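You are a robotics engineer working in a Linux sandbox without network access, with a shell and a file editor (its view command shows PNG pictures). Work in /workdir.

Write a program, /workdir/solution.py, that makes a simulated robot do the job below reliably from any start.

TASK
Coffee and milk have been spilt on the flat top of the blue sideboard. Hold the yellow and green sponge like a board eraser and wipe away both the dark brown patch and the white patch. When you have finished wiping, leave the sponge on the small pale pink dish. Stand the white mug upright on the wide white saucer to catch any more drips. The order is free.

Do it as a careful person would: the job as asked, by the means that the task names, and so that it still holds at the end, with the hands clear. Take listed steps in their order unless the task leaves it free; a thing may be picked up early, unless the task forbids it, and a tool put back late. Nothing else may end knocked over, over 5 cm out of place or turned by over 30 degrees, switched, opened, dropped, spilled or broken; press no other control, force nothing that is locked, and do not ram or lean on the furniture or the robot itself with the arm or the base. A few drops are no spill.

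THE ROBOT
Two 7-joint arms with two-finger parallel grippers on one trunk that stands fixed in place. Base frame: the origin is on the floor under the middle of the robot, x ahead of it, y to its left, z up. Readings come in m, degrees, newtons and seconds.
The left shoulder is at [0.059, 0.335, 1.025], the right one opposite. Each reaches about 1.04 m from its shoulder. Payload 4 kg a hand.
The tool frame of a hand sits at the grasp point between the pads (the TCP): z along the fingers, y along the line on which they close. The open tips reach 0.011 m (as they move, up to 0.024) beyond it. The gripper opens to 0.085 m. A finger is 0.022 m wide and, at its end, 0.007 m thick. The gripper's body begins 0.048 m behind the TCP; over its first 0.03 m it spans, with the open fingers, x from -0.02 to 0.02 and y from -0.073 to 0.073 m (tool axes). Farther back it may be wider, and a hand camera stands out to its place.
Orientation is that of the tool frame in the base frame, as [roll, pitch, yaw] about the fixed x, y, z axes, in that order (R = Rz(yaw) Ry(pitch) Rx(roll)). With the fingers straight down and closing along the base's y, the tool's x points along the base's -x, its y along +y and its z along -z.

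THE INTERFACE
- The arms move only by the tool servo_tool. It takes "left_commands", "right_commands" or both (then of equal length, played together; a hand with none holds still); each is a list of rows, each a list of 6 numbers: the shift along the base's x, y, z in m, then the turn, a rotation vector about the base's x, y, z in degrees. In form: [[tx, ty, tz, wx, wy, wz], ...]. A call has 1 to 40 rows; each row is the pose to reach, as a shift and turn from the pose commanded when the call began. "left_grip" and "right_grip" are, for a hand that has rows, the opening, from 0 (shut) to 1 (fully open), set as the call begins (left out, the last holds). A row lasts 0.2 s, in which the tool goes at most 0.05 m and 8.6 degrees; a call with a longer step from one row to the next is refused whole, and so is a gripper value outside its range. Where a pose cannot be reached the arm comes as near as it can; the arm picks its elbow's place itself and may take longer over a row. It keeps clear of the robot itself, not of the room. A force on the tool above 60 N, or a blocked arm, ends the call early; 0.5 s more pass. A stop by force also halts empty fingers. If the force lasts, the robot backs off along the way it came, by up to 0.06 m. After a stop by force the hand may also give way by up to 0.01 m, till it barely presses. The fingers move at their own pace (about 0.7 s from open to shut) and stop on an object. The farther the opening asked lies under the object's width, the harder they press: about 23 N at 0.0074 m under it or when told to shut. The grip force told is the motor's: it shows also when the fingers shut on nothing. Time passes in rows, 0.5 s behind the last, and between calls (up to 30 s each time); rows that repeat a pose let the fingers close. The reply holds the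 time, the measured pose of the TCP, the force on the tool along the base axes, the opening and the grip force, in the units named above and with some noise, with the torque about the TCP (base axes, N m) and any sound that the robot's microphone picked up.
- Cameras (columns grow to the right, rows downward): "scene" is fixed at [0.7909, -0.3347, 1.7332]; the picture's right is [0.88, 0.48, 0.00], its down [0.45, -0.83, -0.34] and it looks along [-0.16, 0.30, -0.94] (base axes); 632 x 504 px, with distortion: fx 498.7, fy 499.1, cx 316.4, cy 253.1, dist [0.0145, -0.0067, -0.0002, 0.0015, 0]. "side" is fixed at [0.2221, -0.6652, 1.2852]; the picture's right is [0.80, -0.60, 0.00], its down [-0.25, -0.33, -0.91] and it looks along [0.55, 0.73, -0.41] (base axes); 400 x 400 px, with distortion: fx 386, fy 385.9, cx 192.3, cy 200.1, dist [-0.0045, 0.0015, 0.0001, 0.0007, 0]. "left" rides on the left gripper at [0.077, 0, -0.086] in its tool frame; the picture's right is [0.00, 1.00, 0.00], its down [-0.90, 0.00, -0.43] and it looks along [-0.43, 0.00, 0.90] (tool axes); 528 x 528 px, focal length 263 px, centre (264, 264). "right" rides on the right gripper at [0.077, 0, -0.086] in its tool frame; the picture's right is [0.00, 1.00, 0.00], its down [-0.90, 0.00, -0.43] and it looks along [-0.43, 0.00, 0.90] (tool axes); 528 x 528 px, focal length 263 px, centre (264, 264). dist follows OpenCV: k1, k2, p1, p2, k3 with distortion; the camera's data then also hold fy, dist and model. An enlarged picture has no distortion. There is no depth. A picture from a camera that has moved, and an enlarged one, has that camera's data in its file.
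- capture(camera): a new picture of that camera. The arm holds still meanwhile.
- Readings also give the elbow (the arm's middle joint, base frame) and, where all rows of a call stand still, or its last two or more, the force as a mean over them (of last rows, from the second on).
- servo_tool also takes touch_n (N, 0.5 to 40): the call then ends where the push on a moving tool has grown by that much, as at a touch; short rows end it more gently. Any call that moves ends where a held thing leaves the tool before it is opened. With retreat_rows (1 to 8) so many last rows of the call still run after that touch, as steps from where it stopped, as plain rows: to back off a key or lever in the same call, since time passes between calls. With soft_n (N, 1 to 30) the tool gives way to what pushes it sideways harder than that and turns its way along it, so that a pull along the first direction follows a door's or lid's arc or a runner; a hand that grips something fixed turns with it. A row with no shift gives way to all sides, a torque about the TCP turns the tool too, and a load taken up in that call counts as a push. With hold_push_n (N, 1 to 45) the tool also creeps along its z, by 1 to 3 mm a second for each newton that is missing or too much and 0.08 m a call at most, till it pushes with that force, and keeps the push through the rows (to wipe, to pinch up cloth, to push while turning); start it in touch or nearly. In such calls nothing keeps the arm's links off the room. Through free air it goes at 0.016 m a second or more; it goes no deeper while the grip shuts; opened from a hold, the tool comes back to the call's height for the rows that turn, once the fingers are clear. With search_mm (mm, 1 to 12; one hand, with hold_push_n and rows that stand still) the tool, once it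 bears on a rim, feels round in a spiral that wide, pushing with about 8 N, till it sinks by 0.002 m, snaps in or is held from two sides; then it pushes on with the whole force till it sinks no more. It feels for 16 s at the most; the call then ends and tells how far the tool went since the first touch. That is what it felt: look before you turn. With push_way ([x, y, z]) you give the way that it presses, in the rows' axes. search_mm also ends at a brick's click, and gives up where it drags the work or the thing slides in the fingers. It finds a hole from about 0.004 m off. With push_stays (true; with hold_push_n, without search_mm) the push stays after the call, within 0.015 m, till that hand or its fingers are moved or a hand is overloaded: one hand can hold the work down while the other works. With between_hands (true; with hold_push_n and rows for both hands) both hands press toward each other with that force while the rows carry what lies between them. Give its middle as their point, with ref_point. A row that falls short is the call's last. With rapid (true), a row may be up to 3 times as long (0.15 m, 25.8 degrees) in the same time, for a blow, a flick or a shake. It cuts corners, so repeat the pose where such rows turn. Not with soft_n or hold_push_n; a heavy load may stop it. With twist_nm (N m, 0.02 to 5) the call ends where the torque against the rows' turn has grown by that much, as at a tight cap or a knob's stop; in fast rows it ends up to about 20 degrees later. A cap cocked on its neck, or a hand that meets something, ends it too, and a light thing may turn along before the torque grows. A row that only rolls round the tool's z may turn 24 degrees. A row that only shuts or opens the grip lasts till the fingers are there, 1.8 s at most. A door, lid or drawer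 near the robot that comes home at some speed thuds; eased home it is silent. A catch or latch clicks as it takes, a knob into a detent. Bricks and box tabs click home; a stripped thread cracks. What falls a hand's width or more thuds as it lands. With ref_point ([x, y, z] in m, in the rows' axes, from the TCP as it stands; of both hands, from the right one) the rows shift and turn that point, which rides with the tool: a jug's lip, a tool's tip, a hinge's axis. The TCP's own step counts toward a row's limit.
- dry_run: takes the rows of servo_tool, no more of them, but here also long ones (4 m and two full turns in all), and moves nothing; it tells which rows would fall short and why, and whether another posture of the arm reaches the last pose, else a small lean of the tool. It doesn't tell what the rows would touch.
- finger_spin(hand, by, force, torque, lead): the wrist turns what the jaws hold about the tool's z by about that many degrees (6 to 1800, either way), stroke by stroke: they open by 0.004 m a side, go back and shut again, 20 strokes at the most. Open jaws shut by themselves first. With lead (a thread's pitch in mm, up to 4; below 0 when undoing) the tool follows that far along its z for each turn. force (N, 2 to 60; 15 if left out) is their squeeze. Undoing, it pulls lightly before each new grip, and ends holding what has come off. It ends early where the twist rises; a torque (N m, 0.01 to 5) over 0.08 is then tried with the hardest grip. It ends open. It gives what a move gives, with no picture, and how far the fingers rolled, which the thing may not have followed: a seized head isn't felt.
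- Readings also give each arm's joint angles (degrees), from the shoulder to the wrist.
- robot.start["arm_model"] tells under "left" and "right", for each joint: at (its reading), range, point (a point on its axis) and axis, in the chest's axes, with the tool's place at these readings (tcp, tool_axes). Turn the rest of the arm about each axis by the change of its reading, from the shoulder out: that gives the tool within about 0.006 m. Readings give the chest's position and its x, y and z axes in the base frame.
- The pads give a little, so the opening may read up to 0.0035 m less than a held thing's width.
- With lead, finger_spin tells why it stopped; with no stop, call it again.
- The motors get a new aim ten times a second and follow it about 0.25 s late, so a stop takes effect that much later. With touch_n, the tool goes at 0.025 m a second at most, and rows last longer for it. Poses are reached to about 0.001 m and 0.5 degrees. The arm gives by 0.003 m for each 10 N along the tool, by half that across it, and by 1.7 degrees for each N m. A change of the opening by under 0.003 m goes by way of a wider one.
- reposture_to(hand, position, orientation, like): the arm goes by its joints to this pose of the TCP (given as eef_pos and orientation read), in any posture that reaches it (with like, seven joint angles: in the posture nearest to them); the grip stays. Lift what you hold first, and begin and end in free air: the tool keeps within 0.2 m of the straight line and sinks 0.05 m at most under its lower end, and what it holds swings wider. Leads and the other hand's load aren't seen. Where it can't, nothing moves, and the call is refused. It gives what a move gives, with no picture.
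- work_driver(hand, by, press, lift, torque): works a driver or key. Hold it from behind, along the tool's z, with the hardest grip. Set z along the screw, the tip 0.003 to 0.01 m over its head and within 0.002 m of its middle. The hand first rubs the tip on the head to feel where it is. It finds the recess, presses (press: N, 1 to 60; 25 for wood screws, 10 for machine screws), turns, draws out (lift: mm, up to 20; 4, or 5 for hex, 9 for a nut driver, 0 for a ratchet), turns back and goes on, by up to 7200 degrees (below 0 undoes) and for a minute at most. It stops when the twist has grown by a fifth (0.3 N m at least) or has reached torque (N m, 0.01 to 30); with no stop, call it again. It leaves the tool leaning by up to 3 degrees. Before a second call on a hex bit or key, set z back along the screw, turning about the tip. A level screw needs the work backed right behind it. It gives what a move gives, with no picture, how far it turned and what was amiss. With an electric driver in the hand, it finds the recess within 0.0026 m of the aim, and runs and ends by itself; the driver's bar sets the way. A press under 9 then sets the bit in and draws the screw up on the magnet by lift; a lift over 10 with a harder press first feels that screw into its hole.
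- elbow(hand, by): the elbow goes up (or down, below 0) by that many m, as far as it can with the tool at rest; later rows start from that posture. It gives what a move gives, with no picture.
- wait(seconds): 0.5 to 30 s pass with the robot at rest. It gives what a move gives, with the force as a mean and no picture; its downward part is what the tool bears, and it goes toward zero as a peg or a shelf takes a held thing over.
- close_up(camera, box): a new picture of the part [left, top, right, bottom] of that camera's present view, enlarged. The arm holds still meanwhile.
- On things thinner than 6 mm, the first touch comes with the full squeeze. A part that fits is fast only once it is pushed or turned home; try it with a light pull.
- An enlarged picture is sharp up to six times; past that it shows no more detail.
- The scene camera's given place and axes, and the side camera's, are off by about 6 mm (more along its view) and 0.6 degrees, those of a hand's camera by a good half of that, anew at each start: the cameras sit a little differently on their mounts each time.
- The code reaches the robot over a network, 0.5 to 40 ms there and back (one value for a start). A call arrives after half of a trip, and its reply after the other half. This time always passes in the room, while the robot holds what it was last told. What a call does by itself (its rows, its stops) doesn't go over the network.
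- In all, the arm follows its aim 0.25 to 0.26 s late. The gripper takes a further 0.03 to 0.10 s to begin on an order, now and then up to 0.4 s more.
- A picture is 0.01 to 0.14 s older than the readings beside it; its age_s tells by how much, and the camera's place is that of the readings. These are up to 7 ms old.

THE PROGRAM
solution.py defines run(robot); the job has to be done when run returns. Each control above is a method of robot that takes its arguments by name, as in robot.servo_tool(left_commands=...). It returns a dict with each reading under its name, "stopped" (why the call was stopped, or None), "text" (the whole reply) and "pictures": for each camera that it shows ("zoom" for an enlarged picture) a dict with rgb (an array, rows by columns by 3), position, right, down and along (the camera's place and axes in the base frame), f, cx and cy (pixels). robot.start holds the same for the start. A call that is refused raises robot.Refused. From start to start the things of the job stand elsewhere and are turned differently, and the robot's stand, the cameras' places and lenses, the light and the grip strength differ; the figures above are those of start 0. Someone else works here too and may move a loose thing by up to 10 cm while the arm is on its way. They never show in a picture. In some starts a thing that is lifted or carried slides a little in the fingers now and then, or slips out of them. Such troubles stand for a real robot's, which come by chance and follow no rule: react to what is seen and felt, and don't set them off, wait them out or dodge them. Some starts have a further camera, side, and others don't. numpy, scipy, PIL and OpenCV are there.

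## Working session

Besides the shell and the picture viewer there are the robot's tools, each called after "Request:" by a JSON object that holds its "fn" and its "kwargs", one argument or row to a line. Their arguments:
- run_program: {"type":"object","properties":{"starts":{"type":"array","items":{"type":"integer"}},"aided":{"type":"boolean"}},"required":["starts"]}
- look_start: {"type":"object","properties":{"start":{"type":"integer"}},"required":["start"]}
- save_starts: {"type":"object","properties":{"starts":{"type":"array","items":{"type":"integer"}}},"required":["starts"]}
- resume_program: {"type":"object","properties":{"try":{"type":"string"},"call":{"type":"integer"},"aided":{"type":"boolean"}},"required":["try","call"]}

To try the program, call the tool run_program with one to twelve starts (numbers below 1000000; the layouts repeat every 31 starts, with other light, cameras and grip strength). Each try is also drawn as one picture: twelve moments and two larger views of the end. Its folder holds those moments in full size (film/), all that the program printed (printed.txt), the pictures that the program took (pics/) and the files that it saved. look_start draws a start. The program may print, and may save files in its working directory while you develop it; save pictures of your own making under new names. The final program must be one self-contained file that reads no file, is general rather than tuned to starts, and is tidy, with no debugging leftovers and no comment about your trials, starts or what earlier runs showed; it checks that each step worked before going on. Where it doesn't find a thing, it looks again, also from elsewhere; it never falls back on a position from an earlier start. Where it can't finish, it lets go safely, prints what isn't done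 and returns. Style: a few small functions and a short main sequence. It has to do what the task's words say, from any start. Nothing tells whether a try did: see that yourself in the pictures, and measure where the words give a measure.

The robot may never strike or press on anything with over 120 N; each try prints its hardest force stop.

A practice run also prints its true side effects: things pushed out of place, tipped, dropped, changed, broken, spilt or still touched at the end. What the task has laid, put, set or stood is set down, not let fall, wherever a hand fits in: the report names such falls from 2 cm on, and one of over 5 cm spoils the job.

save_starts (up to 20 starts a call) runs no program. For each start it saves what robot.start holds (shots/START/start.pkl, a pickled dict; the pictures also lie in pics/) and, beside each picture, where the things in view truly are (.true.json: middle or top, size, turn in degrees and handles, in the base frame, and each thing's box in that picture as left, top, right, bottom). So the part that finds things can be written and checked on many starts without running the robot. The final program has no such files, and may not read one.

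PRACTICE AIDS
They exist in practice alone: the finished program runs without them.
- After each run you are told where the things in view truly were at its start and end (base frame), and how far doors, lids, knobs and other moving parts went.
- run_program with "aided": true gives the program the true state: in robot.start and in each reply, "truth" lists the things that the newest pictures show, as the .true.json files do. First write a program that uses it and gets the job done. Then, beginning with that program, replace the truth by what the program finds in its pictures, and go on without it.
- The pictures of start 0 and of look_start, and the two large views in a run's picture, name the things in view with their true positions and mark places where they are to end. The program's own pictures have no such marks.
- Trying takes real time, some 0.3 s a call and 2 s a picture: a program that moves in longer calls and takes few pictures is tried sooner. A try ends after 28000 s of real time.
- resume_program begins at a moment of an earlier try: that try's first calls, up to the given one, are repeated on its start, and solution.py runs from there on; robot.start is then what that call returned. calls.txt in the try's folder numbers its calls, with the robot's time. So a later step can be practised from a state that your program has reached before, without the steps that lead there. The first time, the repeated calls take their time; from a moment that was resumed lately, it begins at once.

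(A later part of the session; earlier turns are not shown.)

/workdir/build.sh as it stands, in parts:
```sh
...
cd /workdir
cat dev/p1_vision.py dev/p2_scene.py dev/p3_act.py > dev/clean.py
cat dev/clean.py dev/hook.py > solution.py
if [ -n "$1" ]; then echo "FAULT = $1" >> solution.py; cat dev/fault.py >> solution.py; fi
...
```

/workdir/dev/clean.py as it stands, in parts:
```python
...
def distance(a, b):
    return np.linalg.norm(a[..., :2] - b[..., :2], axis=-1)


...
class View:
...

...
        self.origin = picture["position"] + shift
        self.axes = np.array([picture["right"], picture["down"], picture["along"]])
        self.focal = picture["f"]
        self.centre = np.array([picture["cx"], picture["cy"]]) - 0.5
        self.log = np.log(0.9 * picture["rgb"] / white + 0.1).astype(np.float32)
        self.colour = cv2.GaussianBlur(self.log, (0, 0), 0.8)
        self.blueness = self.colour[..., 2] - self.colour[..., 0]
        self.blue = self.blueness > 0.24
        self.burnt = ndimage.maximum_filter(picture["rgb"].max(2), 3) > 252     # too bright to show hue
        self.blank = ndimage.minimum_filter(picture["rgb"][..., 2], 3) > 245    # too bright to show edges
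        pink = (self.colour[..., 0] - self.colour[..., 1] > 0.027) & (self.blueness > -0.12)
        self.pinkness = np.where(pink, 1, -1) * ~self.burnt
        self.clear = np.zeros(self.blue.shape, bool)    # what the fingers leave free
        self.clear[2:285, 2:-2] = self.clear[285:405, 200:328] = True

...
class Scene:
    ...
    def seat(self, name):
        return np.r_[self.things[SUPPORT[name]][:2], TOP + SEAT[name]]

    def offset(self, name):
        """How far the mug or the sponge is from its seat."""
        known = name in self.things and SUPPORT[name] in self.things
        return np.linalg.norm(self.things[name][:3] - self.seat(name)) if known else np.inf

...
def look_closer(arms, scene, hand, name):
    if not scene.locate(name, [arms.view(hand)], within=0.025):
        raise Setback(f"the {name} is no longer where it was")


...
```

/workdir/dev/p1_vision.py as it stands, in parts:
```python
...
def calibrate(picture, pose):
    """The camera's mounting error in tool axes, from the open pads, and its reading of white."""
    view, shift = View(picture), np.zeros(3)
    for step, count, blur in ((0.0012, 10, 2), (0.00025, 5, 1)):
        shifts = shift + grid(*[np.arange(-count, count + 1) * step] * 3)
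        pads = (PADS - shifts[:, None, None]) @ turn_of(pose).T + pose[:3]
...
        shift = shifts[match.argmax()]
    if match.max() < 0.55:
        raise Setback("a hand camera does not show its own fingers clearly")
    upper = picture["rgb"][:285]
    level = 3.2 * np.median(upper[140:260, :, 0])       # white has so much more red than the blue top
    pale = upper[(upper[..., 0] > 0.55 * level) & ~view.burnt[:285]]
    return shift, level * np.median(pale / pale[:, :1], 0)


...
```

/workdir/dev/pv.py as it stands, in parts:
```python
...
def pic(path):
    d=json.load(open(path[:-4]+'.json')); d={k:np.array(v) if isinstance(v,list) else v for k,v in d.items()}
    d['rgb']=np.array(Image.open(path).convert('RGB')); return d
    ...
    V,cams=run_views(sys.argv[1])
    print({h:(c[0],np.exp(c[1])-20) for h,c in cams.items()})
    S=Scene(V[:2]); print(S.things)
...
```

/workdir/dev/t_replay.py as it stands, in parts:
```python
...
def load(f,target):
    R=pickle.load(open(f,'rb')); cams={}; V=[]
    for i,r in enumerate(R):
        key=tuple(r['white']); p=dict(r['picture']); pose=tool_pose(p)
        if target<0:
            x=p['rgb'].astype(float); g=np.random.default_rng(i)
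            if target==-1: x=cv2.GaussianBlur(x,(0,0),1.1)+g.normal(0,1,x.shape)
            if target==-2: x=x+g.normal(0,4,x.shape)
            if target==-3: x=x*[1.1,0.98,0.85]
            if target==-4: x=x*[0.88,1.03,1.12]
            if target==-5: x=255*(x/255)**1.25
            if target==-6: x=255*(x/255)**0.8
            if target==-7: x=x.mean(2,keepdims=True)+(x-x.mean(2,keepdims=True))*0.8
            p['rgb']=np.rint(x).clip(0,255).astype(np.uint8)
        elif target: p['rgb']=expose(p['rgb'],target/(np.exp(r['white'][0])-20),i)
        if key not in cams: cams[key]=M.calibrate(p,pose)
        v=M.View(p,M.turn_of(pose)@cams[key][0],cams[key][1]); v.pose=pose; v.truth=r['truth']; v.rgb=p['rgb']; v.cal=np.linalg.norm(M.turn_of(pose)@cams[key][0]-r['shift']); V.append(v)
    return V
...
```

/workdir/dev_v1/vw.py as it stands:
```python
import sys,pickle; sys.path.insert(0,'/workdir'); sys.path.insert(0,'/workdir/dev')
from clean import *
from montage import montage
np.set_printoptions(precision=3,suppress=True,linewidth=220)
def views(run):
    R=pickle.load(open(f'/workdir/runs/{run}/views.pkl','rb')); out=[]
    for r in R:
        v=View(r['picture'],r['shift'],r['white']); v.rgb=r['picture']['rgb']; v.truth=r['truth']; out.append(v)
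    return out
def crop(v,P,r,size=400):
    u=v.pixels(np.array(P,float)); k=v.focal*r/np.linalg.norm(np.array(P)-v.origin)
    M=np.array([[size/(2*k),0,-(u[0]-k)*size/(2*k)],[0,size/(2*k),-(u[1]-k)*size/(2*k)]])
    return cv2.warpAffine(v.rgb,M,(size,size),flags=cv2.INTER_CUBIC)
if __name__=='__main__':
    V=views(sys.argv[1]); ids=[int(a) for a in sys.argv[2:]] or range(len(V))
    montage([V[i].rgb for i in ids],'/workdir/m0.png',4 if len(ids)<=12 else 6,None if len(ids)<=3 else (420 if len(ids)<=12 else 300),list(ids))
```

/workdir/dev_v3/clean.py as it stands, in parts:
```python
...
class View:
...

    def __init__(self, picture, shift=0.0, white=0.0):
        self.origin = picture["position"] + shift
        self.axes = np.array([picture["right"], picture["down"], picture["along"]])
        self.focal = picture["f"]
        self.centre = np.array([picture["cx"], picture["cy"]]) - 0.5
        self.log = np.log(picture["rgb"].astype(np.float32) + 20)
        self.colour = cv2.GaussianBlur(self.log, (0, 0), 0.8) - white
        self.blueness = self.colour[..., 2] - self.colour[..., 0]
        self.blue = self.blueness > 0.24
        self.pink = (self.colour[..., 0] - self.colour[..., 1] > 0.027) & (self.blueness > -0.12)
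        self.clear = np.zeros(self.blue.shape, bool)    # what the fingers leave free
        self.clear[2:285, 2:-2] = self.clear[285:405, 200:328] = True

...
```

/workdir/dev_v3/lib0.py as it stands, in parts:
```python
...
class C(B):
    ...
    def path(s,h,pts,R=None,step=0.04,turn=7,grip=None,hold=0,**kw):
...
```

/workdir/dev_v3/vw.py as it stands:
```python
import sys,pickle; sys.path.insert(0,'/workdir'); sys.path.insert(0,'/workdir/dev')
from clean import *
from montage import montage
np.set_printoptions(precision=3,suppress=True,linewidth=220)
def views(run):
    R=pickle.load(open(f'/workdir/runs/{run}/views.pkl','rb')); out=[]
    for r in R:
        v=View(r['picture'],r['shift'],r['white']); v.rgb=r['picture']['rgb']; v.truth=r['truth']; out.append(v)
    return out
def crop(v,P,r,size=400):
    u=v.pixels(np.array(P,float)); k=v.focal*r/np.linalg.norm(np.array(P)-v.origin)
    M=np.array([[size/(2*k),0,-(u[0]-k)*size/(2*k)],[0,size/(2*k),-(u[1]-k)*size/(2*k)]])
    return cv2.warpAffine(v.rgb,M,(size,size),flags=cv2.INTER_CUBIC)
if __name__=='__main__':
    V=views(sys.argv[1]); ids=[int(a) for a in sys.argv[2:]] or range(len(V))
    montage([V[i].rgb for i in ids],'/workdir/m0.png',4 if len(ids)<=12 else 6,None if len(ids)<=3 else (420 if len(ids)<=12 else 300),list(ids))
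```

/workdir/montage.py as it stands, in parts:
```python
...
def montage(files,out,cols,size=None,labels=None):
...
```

```bash
cd /workdir && python3 - <<'EOF'
def rep(p,old,new):
    s=open(p).read(); assert old in s, old; open(p,'w').write(s.replace(old,new))
rep('dev/p2_scene.py',"np.linalg.norm(self.things[name][:3] - self.seat(name)) if known","distance(self.things[name], self.seat(name)) if known")
rep('dev/p3_act.py','is no longer where it was','is not seen where it was')
rep('dev/hook.py','white=0.0','white=200.0')
rep('dev/pv.py',"np.exp(c[1])-20","c[1]")
rep('dev/t_replay.py',"target/(np.exp(r['white'][0])-20)","target/(np.exp(r['white'][0])-20 if r['white'][0]<10 else r['white'][0])")
EOF
./build.sh; diff dev/old.py dev/clean.py
```

```text
813 dev/clean.py
125c125
<         "saucer": ring(0.062, 0.017, 8), "dish": ring(0.039, 0.021, 16)}
---
>         "saucer": ring(0.062, 0.017, 8), "dish": np.r_[ring(0.039, 0.021, 16), ring(0.032, 0.021, 12)]}
141c141
<     """A hand camera's picture, with the camera's mounting error and colour cast taken out."""
---
>     """A hand camera's picture, with the camera's mounting error, exposure and colour cast taken out."""
143c143
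<     def __init__(self, picture, shift=0.0, white=0.0):
---
>     def __init__(self, picture, shift=0.0, white=200.0):
148,149c148,149
<         self.log = np.log(picture["rgb"].astype(np.float32) + 20)
<         self.colour = cv2.GaussianBlur(self.log, (0, 0), 0.8) - white
---
>         self.log = np.log(0.9 * picture["rgb"] / white + 0.1).astype(np.float32)
>         self.colour = cv2.GaussianBlur(self.log, (0, 0), 0.8)
152c152,155
<         self.pink = (self.colour[..., 0] - self.colour[..., 1] > 0.027) & (self.blueness > -0.12)
---
>         self.burnt = ndimage.maximum_filter(picture["rgb"].max(2), 3) > 252     # too bright to show hue
>         self.blank = ndimage.minimum_filter(picture["rgb"][..., 2], 3) > 245    # too bright to show edges
>         pink = (self.colour[..., 0] - self.colour[..., 1] > 0.027) & (self.blueness > -0.12)
>         self.pinkness = np.where(pink, 1, -1) * ~self.burnt
170c173
<     def edge_match(self, pieces, blur=1, channel=0):
---
>     def edge_match(self, pieces, blur=1):
172c175
<         smooth = cv2.GaussianBlur(self.log[..., channel], (0, 0), blur)
---
>         smooth = cv2.GaussianBlur(self.log[..., 2], (0, 0), blur)
194c197
<         match = view.edge_match(pads, blur, channel=2).mean(1)
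---
>         match = view.edge_match(pads, blur).mean(1)
198,199c201,204
<     upper = view.colour[:285].reshape(-1, 3)
<     return shift, np.median(upper[upper[:, 0] > np.percentile(upper[:, 0], 85)], 0)
---
>     upper = picture["rgb"][:285]
>     level = 3.2 * np.median(upper[140:260, :, 0])       # white has so much more red than the blue top
>     pale = upper[(upper[..., 0] > 0.55 * level) & ~view.burnt[:285]]
>     return shift, level * np.median(pale / pale[:, :1], 0)
206c211
<     seen = view.at(shown, pieces.mean(2))
---
>     seen = view.at(shown & ~view.blank, pieces.mean(2))
230c235
<     pink = view.at(shown & view.pink, core).sum(1) > view.at(shown & ~view.pink, core).sum(1)
---
>     pink = view.at(shown * view.pinkness, core).sum(1) > 2
316c321
<         return np.linalg.norm(self.things[name][:3] - self.seat(name)) if known else np.inf
---
>         return distance(self.things[name], self.seat(name)) if known else np.inf
342,343c347,350
<         if name in LEVEL_MATCH and all(match < LEVEL_MATCH[name] for match, _, _ in found):
<             found = list(self.sightings(name, views, spots, True)) or found
---
>         level = max((match for match, _, _ in found), default=0)
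>         if level < LEVEL_MATCH.get(name, 0):
>             leaning = self.sightings(name, views, spots, True)
>             found = [sighting for sighting in leaning if sighting[0] > level + 0.08] or found
661c668
<         raise Setback(f"the {name} is no longer where it was")
---
>         raise Setback(f"the {name} is not seen where it was")
```

Request:
{"fn": "run_program", "kwargs": {
  "starts": [25,5043,5087,5053,5028,5004,5058,170],
  "aided": true
}}

```text
start 25: the program ran to its end; ended at 181 s after 73 calls; force stops 0; side effects: none; picture: runs/033_start25/film.png
truly, at the start (base frame, m): sponge middle [0.67, -0.326, 0.816]; shell dish middle [0.817, -0.38, 0.814], turned -69.0 degrees; white mug middle [0.911, 0.186, 0.849], turned 95.0 degrees; saucer middle [0.924, -0.015, 0.81], turned 86.0 degrees
truly, at the end (base frame, m): sponge middle [0.817, -0.374, 0.842]; shell dish middle [0.817, -0.38, 0.814], turned -69.0 degrees; white mug middle [0.917, -0.003, 0.855], turned 134.0 degrees; saucer middle [0.924, -0.015, 0.81], turned 86.0 degrees; tissue box middle [0.779, 0.401, 0.836], turned -72.0 degrees
truly, parts that move: top wrapping sideboard drawer slides from 0 (shut) to 308 (open) mm: 0 at the start, 0 to 0 on the way, 0 at the end; right wrapping sideboard door turns from 0 (shut) to 108 (open) degrees: 0 at the start, 0 to 0 on the way, 0 at the end
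Done.

start 5043: the program ran to its end; ended at 165 s after 64 calls; force stops 0; side effects: none; picture: runs/033_start5043/film.png
truly, at the start (base frame, m): sponge middle [0.664, -0.165, 0.816]; shell dish middle [0.651, -0.325, 0.814], turned -43.0 degrees; white mug middle [0.873, 0.12, 0.849], turned -151.0 degrees; saucer middle [0.906, -0.058, 0.81], turned 122.0 degrees; tissue box middle [0.779, 0.401, 0.836], turned -72.0 degrees
truly, at the end (base frame, m): sponge middle [0.647, -0.323, 0.842]; shell dish middle [0.651, -0.325, 0.814], turned -43.0 degrees; white mug middle [0.889, -0.06, 0.855], turned -172.0 degrees; saucer middle [0.906, -0.058, 0.81], turned 122.0 degrees; tissue box middle [0.779, 0.401, 0.836], turned -72.0 degrees
truly, parts that move: top wrapping sideboard drawer slides from 0 (shut) to 308 (open) mm: 0 at the start, 0 to 0 on the way, 0 at the end; middle wrapping sideboard drawer slides from 0 (shut) to 308 (open) mm: 0 at the start, 0 to 0 on the way, 0 at the end; right wrapping sideboard door turns from 0 (shut) to 108 (open) degrees: 0 at the start, 0 to 0 on the way, 0 at the end
Done.

start 5087: the program ran to its end; ended at 163 s after 64 calls; force stops 0; side effects: none; picture: runs/033_start5087/film.png
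truly, at the start (base frame, m): sponge middle [0.662, -0.221, 0.816]; shell dish middle [0.82, -0.238, 0.814], turned 36.0 degrees; white mug middle [0.831, 0.079, 0.849], turned -7.0 degrees; saucer middle [0.865, -0.066, 0.81], turned 173.0 degrees; tissue box middle [0.729, 0.351, 0.836], turned -72.0 degrees
truly, at the end (base frame, m): sponge middle [0.812, -0.246, 0.842]; shell dish middle [0.82, -0.238, 0.814], turned 36.0 degrees; white mug middle [0.881, -0.079, 0.855], turned -32.0 degrees; saucer middle [0.865, -0.066, 0.81], turned 173.0 degrees; tissue box middle [0.729, 0.351, 0.836], turned -72.0 degrees
truly, parts that move: top wrapping sideboard drawer slides from 0 (shut) to 308 (open) mm: 0 at the start, 0 to 0 on the way, 0 at the end
Done.

start 5053: the program ran to its end; ended at 192 s after 77 calls; force stops 0; side effects: none; picture: runs/033_start5053/film.png
truly, at the start (base frame, m): sponge middle [0.684, -0.175, 0.816]; shell dish middle [0.831, -0.313, 0.814], turned 166.0 degrees; white mug middle [0.842, 0.133, 0.849], turned 102.0 degrees; saucer middle [0.851, -0.111, 0.81], turned 156.0 degrees
truly, at the end (base frame, m): sponge middle [0.838, -0.316, 0.842]; shell dish middle [0.831, -0.313, 0.814], turned 166.0 degrees; white mug middle [0.86, -0.096, 0.855], turned 62.0 degrees; saucer middle [0.851, -0.111, 0.81], turned 156.0 degrees; tissue box middle [0.729, 0.401, 0.836], turned -72.0 degrees
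Done.

start 5028: the program ran to its end; ended at 187 s after 75 calls; force stops 0; side effects: none; picture: runs/033_start5028/film.png
truly, at the start (base frame, m): sponge middle [0.752, -0.225, 0.816]; shell dish middle [0.823, -0.424, 0.814], turned -59.0 degrees; white mug middle [0.84, 0.16, 0.849], turned 109.0 degrees; saucer middle [0.924, -0.159, 0.81], turned -161.0 degrees
truly, at the end (base frame, m): sponge middle [0.823, -0.415, 0.842]; shell dish middle [0.823, -0.424, 0.814], turned -59.0 degrees; white mug middle [0.941, -0.142, 0.855], turned 60.0 degrees; saucer middle [0.924, -0.159, 0.81], turned -161.0 degrees; tissue box middle [0.779, 0.401, 0.836], turned -72.0 degrees
truly, parts that move: top wrapping sideboard drawer slides from 0 (shut) to 308 (open) mm: 0 at the start, 0 to 0 on the way, 0 at the end; middle wrapping sideboard drawer slides from 0 (shut) to 308 (open) mm: 0 at the start, 0 to 0 on the way, 0 at the end
Done.

start 5004: the program ran to its end; ended at 185 s after 75 calls; force stops 0; side effects: none; picture: runs/033_start5004/film.png
truly, at the start (base frame, m): sponge middle [0.72, -0.362, 0.816]; shell dish middle [0.89, -0.302, 0.814], turned 28.0 degrees; white mug middle [0.929, 0.139, 0.849], turned -45.0 degrees; saucer middle [0.92, -0.034, 0.81], turned 3.0 degrees
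truly, at the end (base frame, m): sponge middle [0.889, -0.305, 0.842]; shell dish middle [0.89, -0.302, 0.814], turned 28.0 degrees; white mug middle [0.932, -0.049, 0.855], turned -49.0 degrees; saucer middle [0.92, -0.034, 0.81], turned 3.0 degrees; tissue box middle [0.779, 0.401, 0.836], turned -72.0 degrees
truly, parts that move: top wrapping sideboard drawer slides from 0 (shut) to 308 (open) mm: 0 at the start, 0 to 0 on the way, 0 at the end; right wrapping sideboard door turns from 0 (shut) to 108 (open) degrees: 0 at the start, 0 to 0 on the way, 0 at the end; middle wrapping sideboard drawer slides from 0 (shut) to 308 (open) mm: 0 at the start, 0 to 0 on the way, 0 at the end
Done.

start 5058: the program ran to its end; ended at 213 s after 96 calls; force stops 0; side effects: none; picture: runs/033_start5058/film.png
truly, at the start (base frame, m): sponge middle [0.665, -0.257, 0.816]; shell dish middle [0.853, -0.124, 0.814], turned 162.0 degrees; white mug middle [0.838, 0.246, 0.849], turned 32.0 degrees; saucer middle [0.835, 0.075, 0.81], turned 88.0 degrees; tissue box middle [0.729, 0.451, 0.836], turned -72.0 degrees
truly, at the end (base frame, m): sponge middle [0.861, -0.131, 0.842]; shell dish middle [0.853, -0.124, 0.814], turned 162.0 degrees; white mug middle [0.857, 0.073, 0.855], turned 2.0 degrees; saucer middle [0.835, 0.075, 0.81], turned 88.0 degrees; tissue box middle [0.729, 0.451, 0.836], turned -72.0 degrees
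truly, parts that move: right wrapping sideboard door turns from 0 (shut) to 108 (open) degrees: 0 at the start, 0 to 0 on the way, 0 at the end
Setback: the mug does not hang free in the fingers
Done.

start 170: the program ran to its end; ended at 182 s after 71 calls; force stops 0; side effects: none; picture: runs/033_start170/film.png
truly, at the start (base frame, m): sponge middle [0.575, -0.158, 0.816]; shell dish middle [0.745, -0.439, 0.814], turned -155.0 degrees; white mug middle [0.889, 0.216, 0.849], turned 76.0 degrees; saucer middle [0.838, -0.057, 0.81], turned -82.0 degrees; tissue box middle [0.729, 0.401, 0.836], turned -72.0 degrees; top wrapping sideboard drawer middle [0.674, 0.05, 0.63], slid to 0.0 (shut 0.0, open 0.308)
truly, at the end (base frame, m): sponge middle [0.753, -0.432, 0.842]; shell dish middle [0.745, -0.439, 0.814], turned -155.0 degrees; white mug middle [0.86, -0.048, 0.855], turned 21.0 degrees; saucer middle [0.838, -0.057, 0.81], turned -82.0 degrees; tissue box middle [0.729, 0.401, 0.836], turned -72.0 degrees
truly, parts that move: top wrapping sideboard drawer slides from 0 (shut) to 308 (open) mm: 0 at the start, 0 to 0 on the way, 0 at the end; middle wrapping sideboard drawer slides from 0 (shut) to 308 (open) mm: 0 at the start, 0 to 0 on the way, 0 at the end
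Done.
```

```bash
cd /workdir && python3 dev/summ.py 033 && cp m0.png m1.png && cat > dev/ends.py <<'EOF'
"""last survey pictures (right hand) and last film frame of unhooked runs"""
import sys,glob; sys.path.insert(0,'/workdir/dev')
from pv import *
from vw import crop
ims=[];lab=[]
for r in sorted(glob.glob(f'/workdir/runs/{sys.argv[1]}_*'),key=lambda r:int(r.split('start')[-1])):
    f=sorted(glob.glob(r+'/pics/*_right.png'))[-1]; p=pic(f)
    ims.append(cv2.resize(p['rgb'][30:330,0:430],None,fx=1.1,fy=1.1,interpolation=cv2.INTER_CUBIC)); lab.append(r.split('/')[-1])
montage(ims,'/workdir/m0.png',4,None,lab)
EOF
python3 dev/ends.py 027
```

```text
033_start25 mug 7(t0) sp 3 td 8 8 9 32 lift 0.918 0.862 0.862 0.877 grasp left,0.911,0.168,0.888,0,55,-55. right,0.671,-0.326,0.832,0,30,-75.164 dryfail 0   
033_start170 mug 4(t0) sp 4 td 7 3 4 28 lift 0.906 0.862 0.862 0.877 grasp left,0.883,0.199,0.876,0,40,25. right,0.574,-0.158,0.832,0,20,38.343 dryfail 0   
033_start5004 mug 1(t0) sp 5 td 9 10 10 34 lift 0.914 0.862 0.862 0.877 grasp left,0.916,0.152,0.884,0,65,-25. right,0.719,-0.362,0.832,0,30,-36.958 dryfail 0   
033_start5028 mug 7(t0) sp 5 td 8 8 8 32 lift 0.914 0.862 0.862 0.877 grasp right,0.846,0.144,0.884,0,70,60. right,0.753,-0.224,0.832,0,30,-39.537 dryfail 0   
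033_start5043 mug 2(t0) sp 3 td 6 6 6 29 lift 0.918 0.862 0.862 0.877 grasp left,0.887,0.129,0.888,0,55,0. right,0.663,-0.166,0.832,0,30,9.464 dryfail 0   
033_start5053 mug 2(t0) sp 1 td 9 6 6 29 lift 0.914 0.862 0.862 0.877 grasp right,0.846,0.114,0.884,0,65,60. right,0.685,-0.177,0.832,0,30,96.373 dryfail 0   
033_start5058 mug 4(t0) sp 5 td 29 3 5 5 29 lift 0.906 0.906 0.862 0.862 0.877 grasp left,0.821,0.236,0.876,0,35,10. left,0.818,0.236,0.876,0,35,15. right,0.664,-0.258,0.832,0,30,-3.77 dryfail 0   ['the mug does not hang free in the fingers']
033_start5087 mug 3(t0) sp 5 td 6 6 7 30 lift 0.906 0.862 0.862 0.877 grasp right,0.811,0.081,0.876,0,40,15. right,0.661,-0.221,0.832,0,20,-15.182 dryfail 0   
```

View /workdir/m1.png

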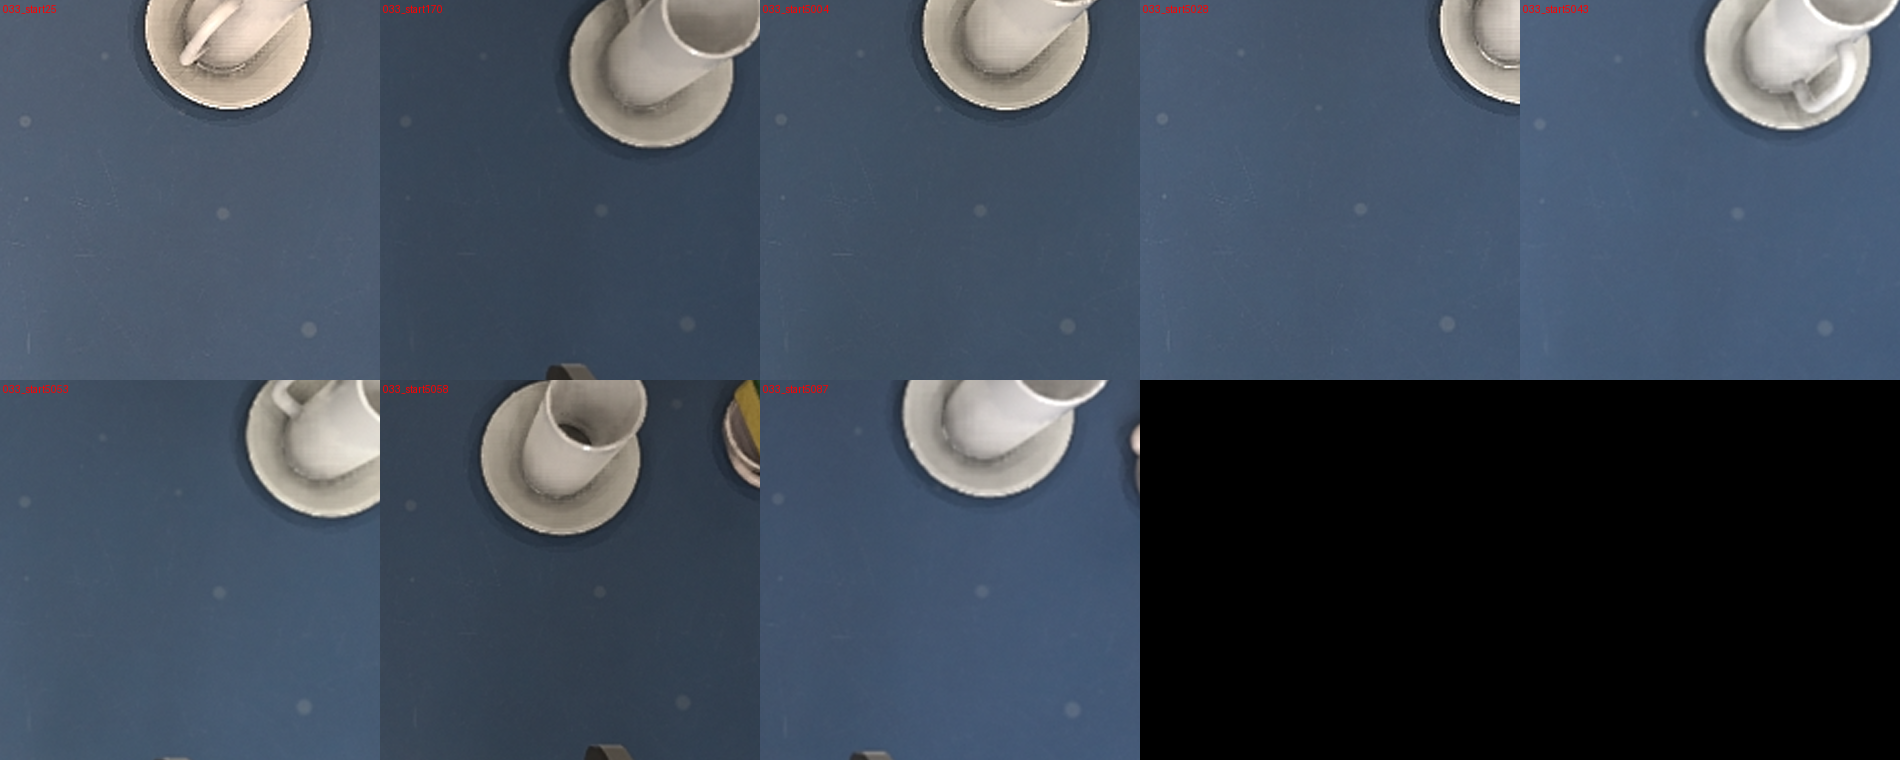

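View /workdir/m0.png

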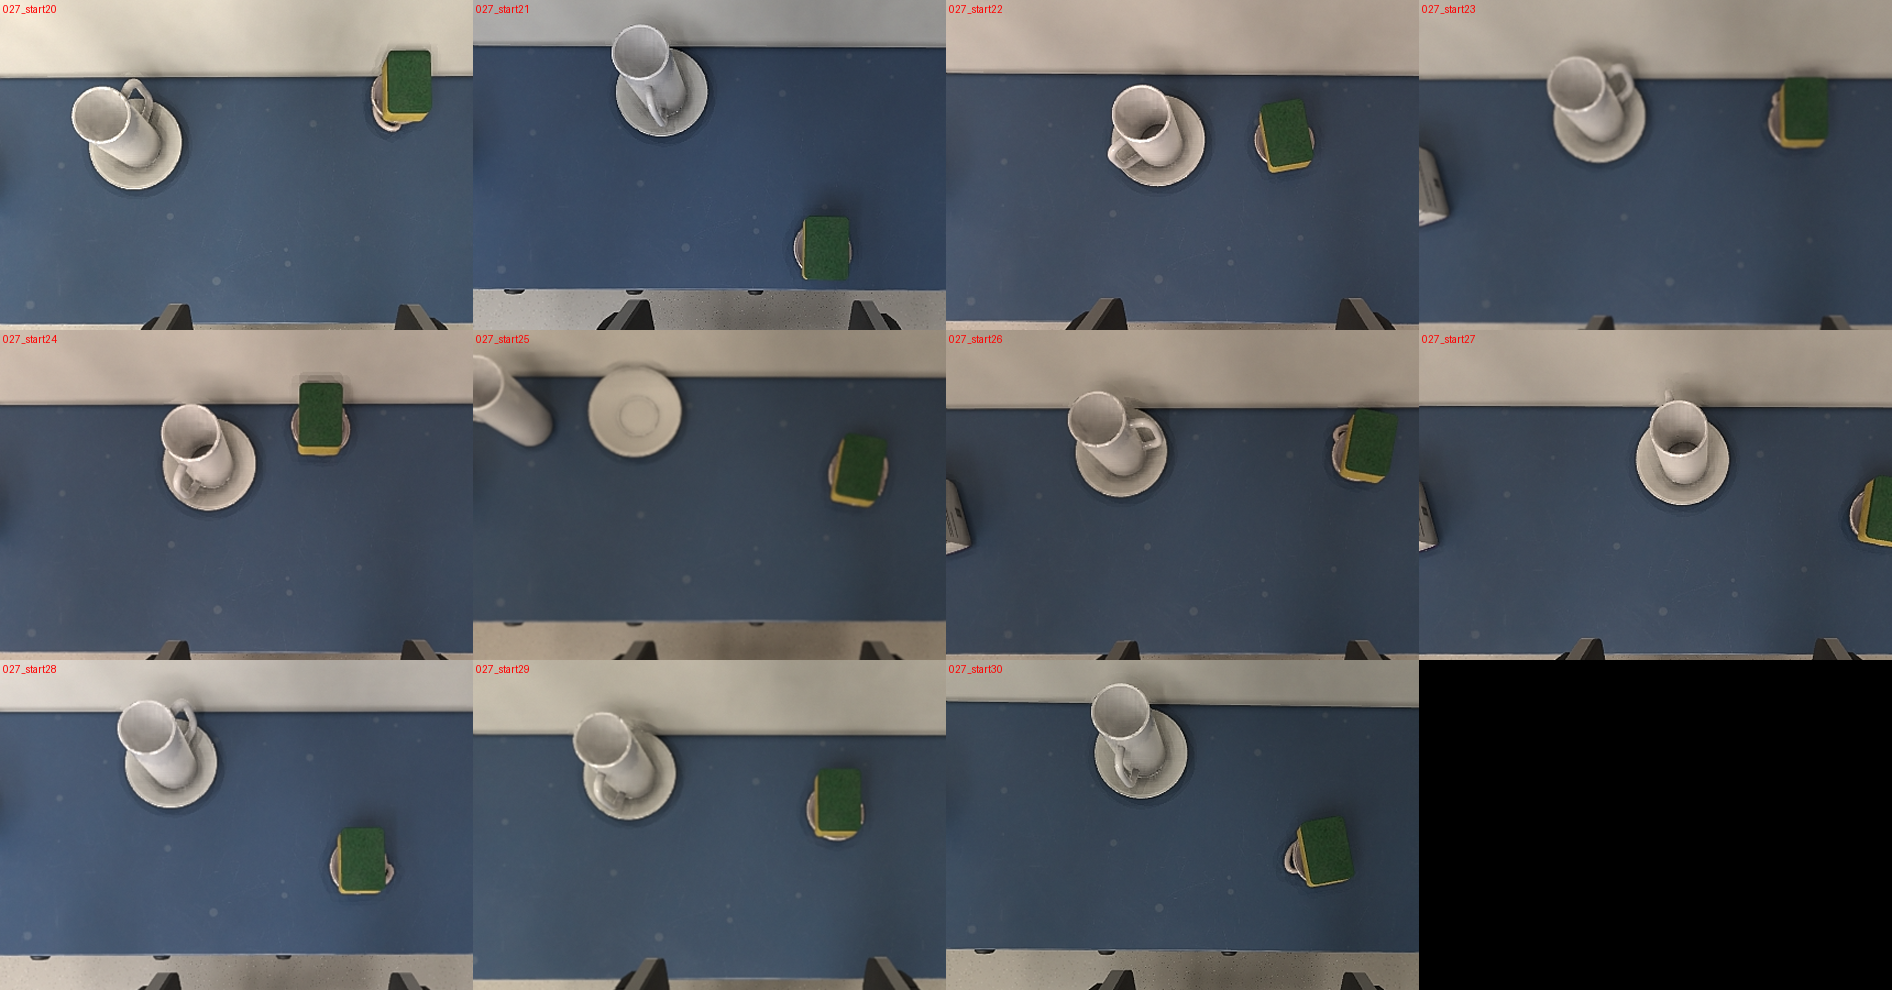

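```bash
cd /workdir && python3 - <<'EOF'
def rep(p,old,new):
    s=open(p).read(); assert old in s, old; open(p,'w').write(s.replace(old,new))
rep('dev/p1_vision.py','''    level = 3.2 * np.median(upper[140:260, :, 0])       # white has so much more red than the blue top
''','''    level = np.median(upper[140:260, :, 0]) / 0.31      # the blue top has 0.31 of white's red
''')
rep('dev/p1_vision.py','''    """The camera's mounting error in tool axes, from the open pads, and its reading of white."""''',
'''    """Over the top: the camera's mounting error in tool axes, from the open pads, and its white."""''')
rep('dev/p1_vision.py','''    """A hand camera's picture, with the camera's mounting error, exposure and colour cast taken out."""''',
'''    """A hand camera's picture, with mounting error, exposure and colour cast taken out."""''')
EOF
./build.sh && cp dev/clean.py solution.py && sed -n 136,162p solution.py && sed -n 188,246p solution.py && awk 'length>110' solution.py | wc -l; md5sum solution.py
```

```text
813 dev/clean.py
GOOD_MATCH = {"mug": 0.36, "saucer": 0.45, "dish": 0.3, "sponge": 0.6}      # below: not found
LEVEL_MATCH = {"mug": 0.45, "sponge": 0.73}                                 # below: it may lean


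class View:
    """A hand camera's picture, with mounting error, exposure and colour cast taken out."""

    def __init__(self, picture, shift=0.0, white=200.0):
        self.origin = picture["position"] + shift
        self.axes = np.array([picture["right"], picture["down"], picture["along"]])
        self.focal = picture["f"]
        self.centre = np.array([picture["cx"], picture["cy"]]) - 0.5
        self.log = np.log(0.9 * picture["rgb"] / white + 0.1).astype(np.float32)
        self.colour = cv2.GaussianBlur(self.log, (0, 0), 0.8)
        self.blueness = self.colour[..., 2] - self.colour[..., 0]
        self.blue = self.blueness > 0.24
        self.burnt = ndimage.maximum_filter(picture["rgb"].max(2), 3) > 252     # too bright to show hue
        self.blank = ndimage.minimum_filter(picture["rgb"][..., 2], 3) > 245    # too bright to show edges
        pink = (self.colour[..., 0] - self.colour[..., 1] > 0.027) & (self.blueness > -0.12)
        self.pinkness = np.where(pink, 1, -1) * ~self.burnt
        self.clear = np.zeros(self.blue.shape, bool)    # what the fingers leave free
        self.clear[2:285, 2:-2] = self.clear[285:405, 200:328] = True

    def pixels(self, points):
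        local = (points - self.origin) @ self.axes.T
        return self.centre + self.focal * local[..., :2] / np.maximum(local[..., 2:], 1e-3)

        return cv2.dilate(mask, np.ones((2 * margin + 1,) * 2, np.uint8)) > 0


def calibrate(picture, pose):
    """Over the top: the camera's mounting error in tool axes, from the open pads, and its white."""
    view, shift = View(picture), np.zeros(3)
    for step, count, blur in ((0.0012, 10, 2), (0.00025, 5, 1)):
        shifts = shift + grid(*[np.arange(-count, count + 1) * step] * 3)
        pads = (PADS - shifts[:, None, None]) @ turn_of(pose).T + pose[:3]
        match = view.edge_match(pads, blur).mean(1)
        shift = shifts[match.argmax()]
    if match.max() < 0.55:
        raise Setback("a hand camera does not show its own fingers clearly")
    upper = picture["rgb"][:285]
    level = np.median(upper[140:260, :, 0]) / 0.31      # the blue top has 0.31 of white's red
    pale = upper[(upper[..., 0] > 0.55 * level) & ~view.burnt[:285]]
    return shift, level * np.median(pale / pale[:, :1], 0)


def best_fit(view, name, places, shown, blur):
    """The one of the places where a round thing's outline fits best, and how well."""
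    places[:, 3] = bearing(places[:, :3] - view.origin)
    pieces = placed(OUTLINE[name], places)
    seen = view.at(shown & ~view.blank, pieces.mean(2))
    if name == "mug":
        depth = 0.097 - OUTLINE[name][..., 2].mean(1)
        rims = placed(0.097 * UP[None, :3], places)
        seen &= (depth < 0.001) | (distance(view.raised(pieces.mean(2), depth), rims) > 0.04)
    match = (seen * view.edge_match(pieces, blur)).sum(1)
    match /= np.maximum(seen.sum(1), 0.6 * seen.shape[1])
    return places[match.argmax()], match.max()


def leaning_on(saucer, spots):
    """Places of a mug that leans inward on the saucer's slope or outward from its rim."""
    spots = spots[distance(spots, saucer) < 0.115]
    outward, tilt = np.radians(grid(bearing(spots - saucer), np.arange(-12, 37, 6))).T
    places = np.repeat(spots, len(tilt) // max(len(spots), 1), 0)
    places[:, 2] = TOP + 0.002 + 0.036 * abs(np.sin(tilt))
    places[:, 4:] = np.degrees(tilt * [-np.sin(outward), np.cos(outward)]).T
    return places


def find_round(view, name, places, shown, leaning):
    """Search the places for a round thing, then refine; a leaning mug is swung about its rim."""
    places = places[view.at(view.clear & ~view.blue, places[:, :3] + [0, 0, 0.02])]
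    core = placed(CORE[name], places)
    pink = view.at(shown * view.pinkness, core).sum(1) > 2
    places = places[~view.at(view.blue, core).any(1) & (pink == (name == "dish"))]
    if not len(places):
        return None, 0
    place, _ = best_fit(view, name, places, shown, 2)
    steps = np.arange(-4, 5)
    if leaning:
        swings = grid(steps * 0.0015, steps * 0.0015, [0], [0], steps * 2, steps * 2)
        swings[:, :2] -= tilt_of(swings).apply(0.097 * UP[:3])[:, :2]
        place, _ = best_fit(view, name, place + swings, shown, 1.5)
    return best_fit(view, name, place + grid(steps * 0.0007, steps * 0.0007, *[[0]] * 4), shown, 1)

0
3fa857f5d48c7c99649fe4a8143f81e1  solution.py
```

Request:
{"fn": "run_program", "kwargs": {
  "starts": [6220,6221,6222,6223,6224,6225,6226,6227,6228,6229,6230,6217]
}}

```text
start 6220: the program ran to its end; ended at 173 s after 65 calls; force stops 0; side effects: none; picture: runs/034_start6220/film.png
truly, at the start (base frame, m): sponge middle [0.576, -0.133, 0.816]; shell dish middle [0.893, -0.392, 0.814], turned 147.0 degrees; white mug middle [0.814, 0.174, 0.849], turned -13.0 degrees; saucer middle [0.824, 0.032, 0.81], turned 179.0 degrees; tissue box middle [0.729, 0.401, 0.836], turned -72.0 degrees
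truly, at the end (base frame, m): sponge middle [0.899, -0.395, 0.842]; shell dish middle [0.893, -0.392, 0.814], turned 147.0 degrees; white mug middle [0.845, 0.029, 0.855], turned -14.0 degrees; saucer middle [0.824, 0.032, 0.81], turned 179.0 degrees; tissue box middle [0.729, 0.401, 0.836], turned -72.0 degrees
truly, parts that move: top wrapping sideboard drawer slides from 0 (shut) to 308 (open) mm: 0 at the start, 0 to 0 on the way, 0 at the end
Done.

start 6221: the program ran to its end; ended at 167 s after 65 calls; force stops 0; side effects: none; picture: runs/034_start6221/film.png
truly, at the start (base frame, m): sponge middle [0.664, -0.165, 0.816]; shell dish middle [0.651, -0.325, 0.814], turned -43.0 degrees; white mug middle [0.873, 0.12, 0.849], turned -151.0 degrees; saucer middle [0.906, -0.058, 0.81], turned 122.0 degrees
truly, at the end (base frame, m): sponge middle [0.647, -0.321, 0.842]; shell dish middle [0.651, -0.325, 0.814], turned -43.0 degrees; white mug middle [0.889, -0.06, 0.855], turned -171.0 degrees; saucer middle [0.906, -0.058, 0.81], turned 122.0 degrees; tissue box middle [0.779, 0.401, 0.836], turned -72.0 degrees
truly, parts that move: top wrapping sideboard drawer slides from 0 (shut) to 308 (open) mm: 0 at the start, 0 to 0 on the way, 0 at the end; right wrapping sideboard door turns from 0 (shut) to 108 (open) degrees: 0 at the start, 0 to 0 on the way, 0 at the end
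Done.

start 6222: the program ran to its end; ended at 173 s after 66 calls; force stops 0; side effects: none; picture: runs/034_start6222/film.png
truly, at the start (base frame, m): sponge middle [0.669, -0.253, 0.816]; shell dish middle [0.83, -0.3, 0.814], turned -16.0 degrees; white mug middle [0.818, 0.067, 0.849], turned 115.0 degrees; saucer middle [0.825, -0.096, 0.81], turned 1.0 degrees; tissue box middle [0.729, 0.401, 0.836], turned -72.0 degrees; top wrapping sideboard drawer middle [0.674, 0.05, 0.63], slid to 0.0 (shut 0.0, open 0.308)
truly, at the end (base frame, m): sponge middle [0.825, -0.298, 0.842]; shell dish middle [0.83, -0.3, 0.814], turned -16.0 degrees; white mug middle [0.814, -0.085, 0.855], turned 136.0 degrees; saucer middle [0.825, -0.096, 0.81], turned 1.0 degrees; tissue box middle [0.729, 0.401, 0.836], turned -72.0 degrees
truly, parts that move: top wrapping sideboard drawer slides from 0 (shut) to 308 (open) mm: 0 at the start, 0 to 0 on the way, 0 at the end
Done.

start 6223: the program ran to its end; ended at 183 s after 75 calls; force stops 0; side effects: none; picture: runs/034_start6223/film.png
truly, at the start (base frame, m): sponge middle [0.673, -0.344, 0.816]; shell dish middle [0.869, -0.352, 0.814], turned 18.0 degrees; white mug middle [0.896, 0.209, 0.849], turned -60.0 degrees; saucer middle [0.871, -0.031, 0.81], turned 27.0 degrees; tissue box middle [0.729, 0.351, 0.836], turned -72.0 degrees
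truly, at the end (base frame, m): sponge middle [0.861, -0.351, 0.842]; shell dish middle [0.869, -0.352, 0.814], turned 18.0 degrees; white mug middle [0.884, -0.044, 0.855], turned -46.0 degrees; saucer middle [0.871, -0.031, 0.81], turned 27.0 degrees; tissue box middle [0.729, 0.351, 0.836], turned -72.0 degrees
Setback: the mug is not seen where it was
Done.

start 6224: the program ran to its end; ended at 173 s after 66 calls; force stops 0; side effects: none; picture: runs/034_start6224/film.png
truly, at the start (base frame, m): sponge middle [0.72, -0.316, 0.816]; shell dish middle [0.899, -0.268, 0.814], turned -34.0 degrees; white mug middle [0.854, 0.139, 0.849], turned 176.0 degrees; saucer middle [0.836, -0.085, 0.81], turned 62.0 degrees
truly, at the end (base frame, m): sponge middle [0.892, -0.265, 0.842]; shell dish middle [0.899, -0.268, 0.814], turned -34.0 degrees; white mug middle [0.819, -0.08, 0.855], turned 160.0 degrees; saucer middle [0.836, -0.085, 0.81], turned 62.0 degrees; tissue box middle [0.729, 0.401, 0.836], turned -72.0 degrees
truly, parts that move: top wrapping sideboard drawer slides from 0 (shut) to 308 (open) mm: 0 at the start, 0 to 0 on the way, 0 at the end; middle wrapping sideboard drawer slides from 0 (shut) to 308 (open) mm: 0 at the start, 0 to 0 on the way, 0 at the end
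Done.

start 6225: the program ran to its end; ended at 168 s after 63 calls; force stops 0; side effects: none; picture: runs/034_start6225/film.png
truly, at the start (base frame, m): sponge middle [0.67, -0.326, 0.816]; shell dish middle [0.817, -0.38, 0.814], turned -69.0 degrees; white mug middle [0.911, 0.186, 0.849], turned 95.0 degrees; saucer middle [0.924, -0.015, 0.81], turned 86.0 degrees
truly, at the end (base frame, m): sponge middle [0.818, -0.374, 0.842]; shell dish middle [0.817, -0.38, 0.814], turned -69.0 degrees; white mug middle [0.914, -0.004, 0.855], turned 133.0 degrees; saucer middle [0.924, -0.015, 0.81], turned 86.0 degrees; tissue box middle [0.779, 0.401, 0.836], turned -72.0 degrees
truly, parts that move: top wrapping sideboard drawer slides from 0 (shut) to 308 (open) mm: 0 at the start, 0 to 0 on the way, 0 at the end; right wrapping sideboard door turns from 0 (shut) to 108 (open) degrees: 0 at the start, 0 to 0 on the way, 0 at the end
Done.

start 6226: the program ran to its end; ended at 185 s after 69 calls; force stops 0; side effects: none; picture: runs/034_start6226/film.png
truly, at the start (base frame, m): sponge middle [0.584, -0.192, 0.816]; shell dish middle [0.862, -0.415, 0.814], turned 24.0 degrees; white mug middle [0.9, 0.143, 0.849], turned -95.0 degrees; saucer middle [0.862, -0.029, 0.81], turned 68.0 degrees; tissue box middle [0.729, 0.351, 0.836], turned -72.0 degrees
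truly, at the end (base frame, m): sponge middle [0.852, -0.414, 0.842]; shell dish middle [0.862, -0.415, 0.814], turned 24.0 degrees; white mug middle [0.85, -0.04, 0.855], turned -135.0 degrees; saucer middle [0.862, -0.029, 0.81], turned 68.0 degrees; tissue box middle [0.729, 0.351, 0.836], turned -72.0 degrees
truly, parts that move: top wrapping sideboard drawer slides from 0 (shut) to 308 (open) mm: 0 at the start, 0 to 0 on the way, 0 at the end; middle wrapping sideboard drawer slides from 0 (shut) to 308 (open) mm: 0 at the start, 0 to 0 on the way, 0 at the end
Done.

start 6227: the program ran to its end; ended at 189 s after 71 calls; force stops 0; side effects: none; picture: runs/034_start6227/film.png
truly, at the start (base frame, m): sponge middle [0.777, -0.349, 0.816]; shell dish middle [0.75, -0.495, 0.814], turned -148.0 degrees; white mug middle [0.902, 0.278, 0.849], turned 69.0 degrees; saucer middle [0.847, -0.178, 0.81], turned 112.0 degrees; tissue box middle [0.729, 0.351, 0.836], turned -72.0 degrees
truly, at the end (base frame, m): sponge middle [0.76, -0.494, 0.842]; shell dish middle [0.75, -0.495, 0.814], turned -148.0 degrees; white mug middle [0.867, -0.174, 0.855], turned 10.0 degrees; saucer middle [0.847, -0.178, 0.81], turned 112.0 degrees; tissue box middle [0.729, 0.351, 0.836], turned -72.0 degrees
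Done.

start 6228: the program ran to its end; ended at 168 s after 65 calls; force stops 0; side effects: none; picture: runs/034_start6228/film.png
truly, at the start (base frame, m): sponge middle [0.716, -0.186, 0.816]; shell dish middle [0.721, -0.339, 0.814], turned -122.0 degrees; white mug middle [0.88, 0.179, 0.849], turned -58.0 degrees; saucer middle [0.895, -0.025, 0.81], turned 91.0 degrees
truly, at the end (base frame, m): sponge middle [0.726, -0.329, 0.842]; shell dish middle [0.721, -0.339, 0.814], turned -122.0 degrees; white mug middle [0.908, -0.035, 0.855], turned -43.0 degrees; saucer middle [0.895, -0.025, 0.81], turned 91.0 degrees; tissue box middle [0.779, 0.401, 0.836], turned -72.0 degrees
truly, parts that move: top wrapping sideboard drawer slides from 0 (shut) to 308 (open) mm: 0 at the start, 0 to 0 on the way, 0 at the end
Done.

start 6229: the program ran to its end; ended at 171 s after 64 calls; force stops 0; side effects: none; picture: runs/034_start6229/film.png
truly, at the start (base frame, m): sponge middle [0.686, -0.18, 0.816]; shell dish middle [0.808, -0.341, 0.814], turned -44.0 degrees; white mug middle [0.886, 0.229, 0.849], turned -154.0 degrees; saucer middle [0.868, -0.001, 0.81], turned 17.0 degrees
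truly, at the end (base frame, m): sponge middle [0.806, -0.335, 0.842]; shell dish middle [0.808, -0.341, 0.814], turned -44.0 degrees; white mug middle [0.852, -0.001, 0.855], turned 171.0 degrees; saucer middle [0.868, -0.001, 0.81], turned 17.0 degrees; tissue box middle [0.729, 0.451, 0.836], turned -72.0 degrees
Done.

start 6230: the program ran to its end; ended at 171 s after 63 calls; force stops 0; side effects: none; picture: runs/034_start6230/film.png
truly, at the start (base frame, m): sponge middle [0.848, -0.263, 0.816]; shell dish middle [0.735, -0.349, 0.814], turned 91.0 degrees; white mug middle [0.905, 0.187, 0.849], turned -148.0 degrees; saucer middle [0.901, -0.067, 0.81], turned 92.0 degrees
truly, at the end (base frame, m): sponge middle [0.735, -0.358, 0.842]; shell dish middle [0.735, -0.349, 0.814], turned 91.0 degrees; white mug middle [0.885, -0.066, 0.855], turned 173.0 degrees; saucer middle [0.901, -0.067, 0.81], turned 92.0 degrees; tissue box middle [0.779, 0.401, 0.836], turned -72.0 degrees
truly, parts that move: top wrapping sideboard drawer slides from 0 (shut) to 308 (open) mm: 0 at the start, 0 to 0 on the way, 0 at the end; middle wrapping sideboard drawer slides from 0 (shut) to 308 (open) mm: 0 at the start, 0 to 0 on the way, 0 at the end
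Done.

start 6217: the program ran to its end; ended at 185 s after 74 calls; force stops 0; side effects: none; picture: runs/034_start6217/film.png
truly, at the start (base frame, m): sponge middle [0.778, -0.454, 0.816]; shell dish middle [0.754, -0.256, 0.814], turned 28.0 degrees; white mug middle [0.911, 0.133, 0.849], turned 147.0 degrees; saucer middle [0.921, -0.117, 0.81], turned -96.0 degrees
truly, at the end (base frame, m): sponge middle [0.749, -0.257, 0.842]; shell dish middle [0.754, -0.256, 0.814], turned 28.0 degrees; white mug middle [0.905, -0.106, 0.855], turned 147.0 degrees; saucer middle [0.921, -0.117, 0.81], turned -96.0 degrees; tissue box middle [0.779, 0.351, 0.836], turned -72.0 degrees
truly, parts that move: top wrapping sideboard drawer slides from 0 (shut) to 308 (open) mm: 0 at the start, 0 to 0 on the way, 0 at the end; right wrapping sideboard door turns from 0 (shut) to 108 (open) degrees: 0 at the start, 0 to 0 on the way, 0 at the end; middle wrapping sideboard drawer slides from 0 (shut) to 308 (open) mm: 0 at the start, 0 to 0 on the way, 0 at the end
Setback: the mug is not seen where it was
Done.
```

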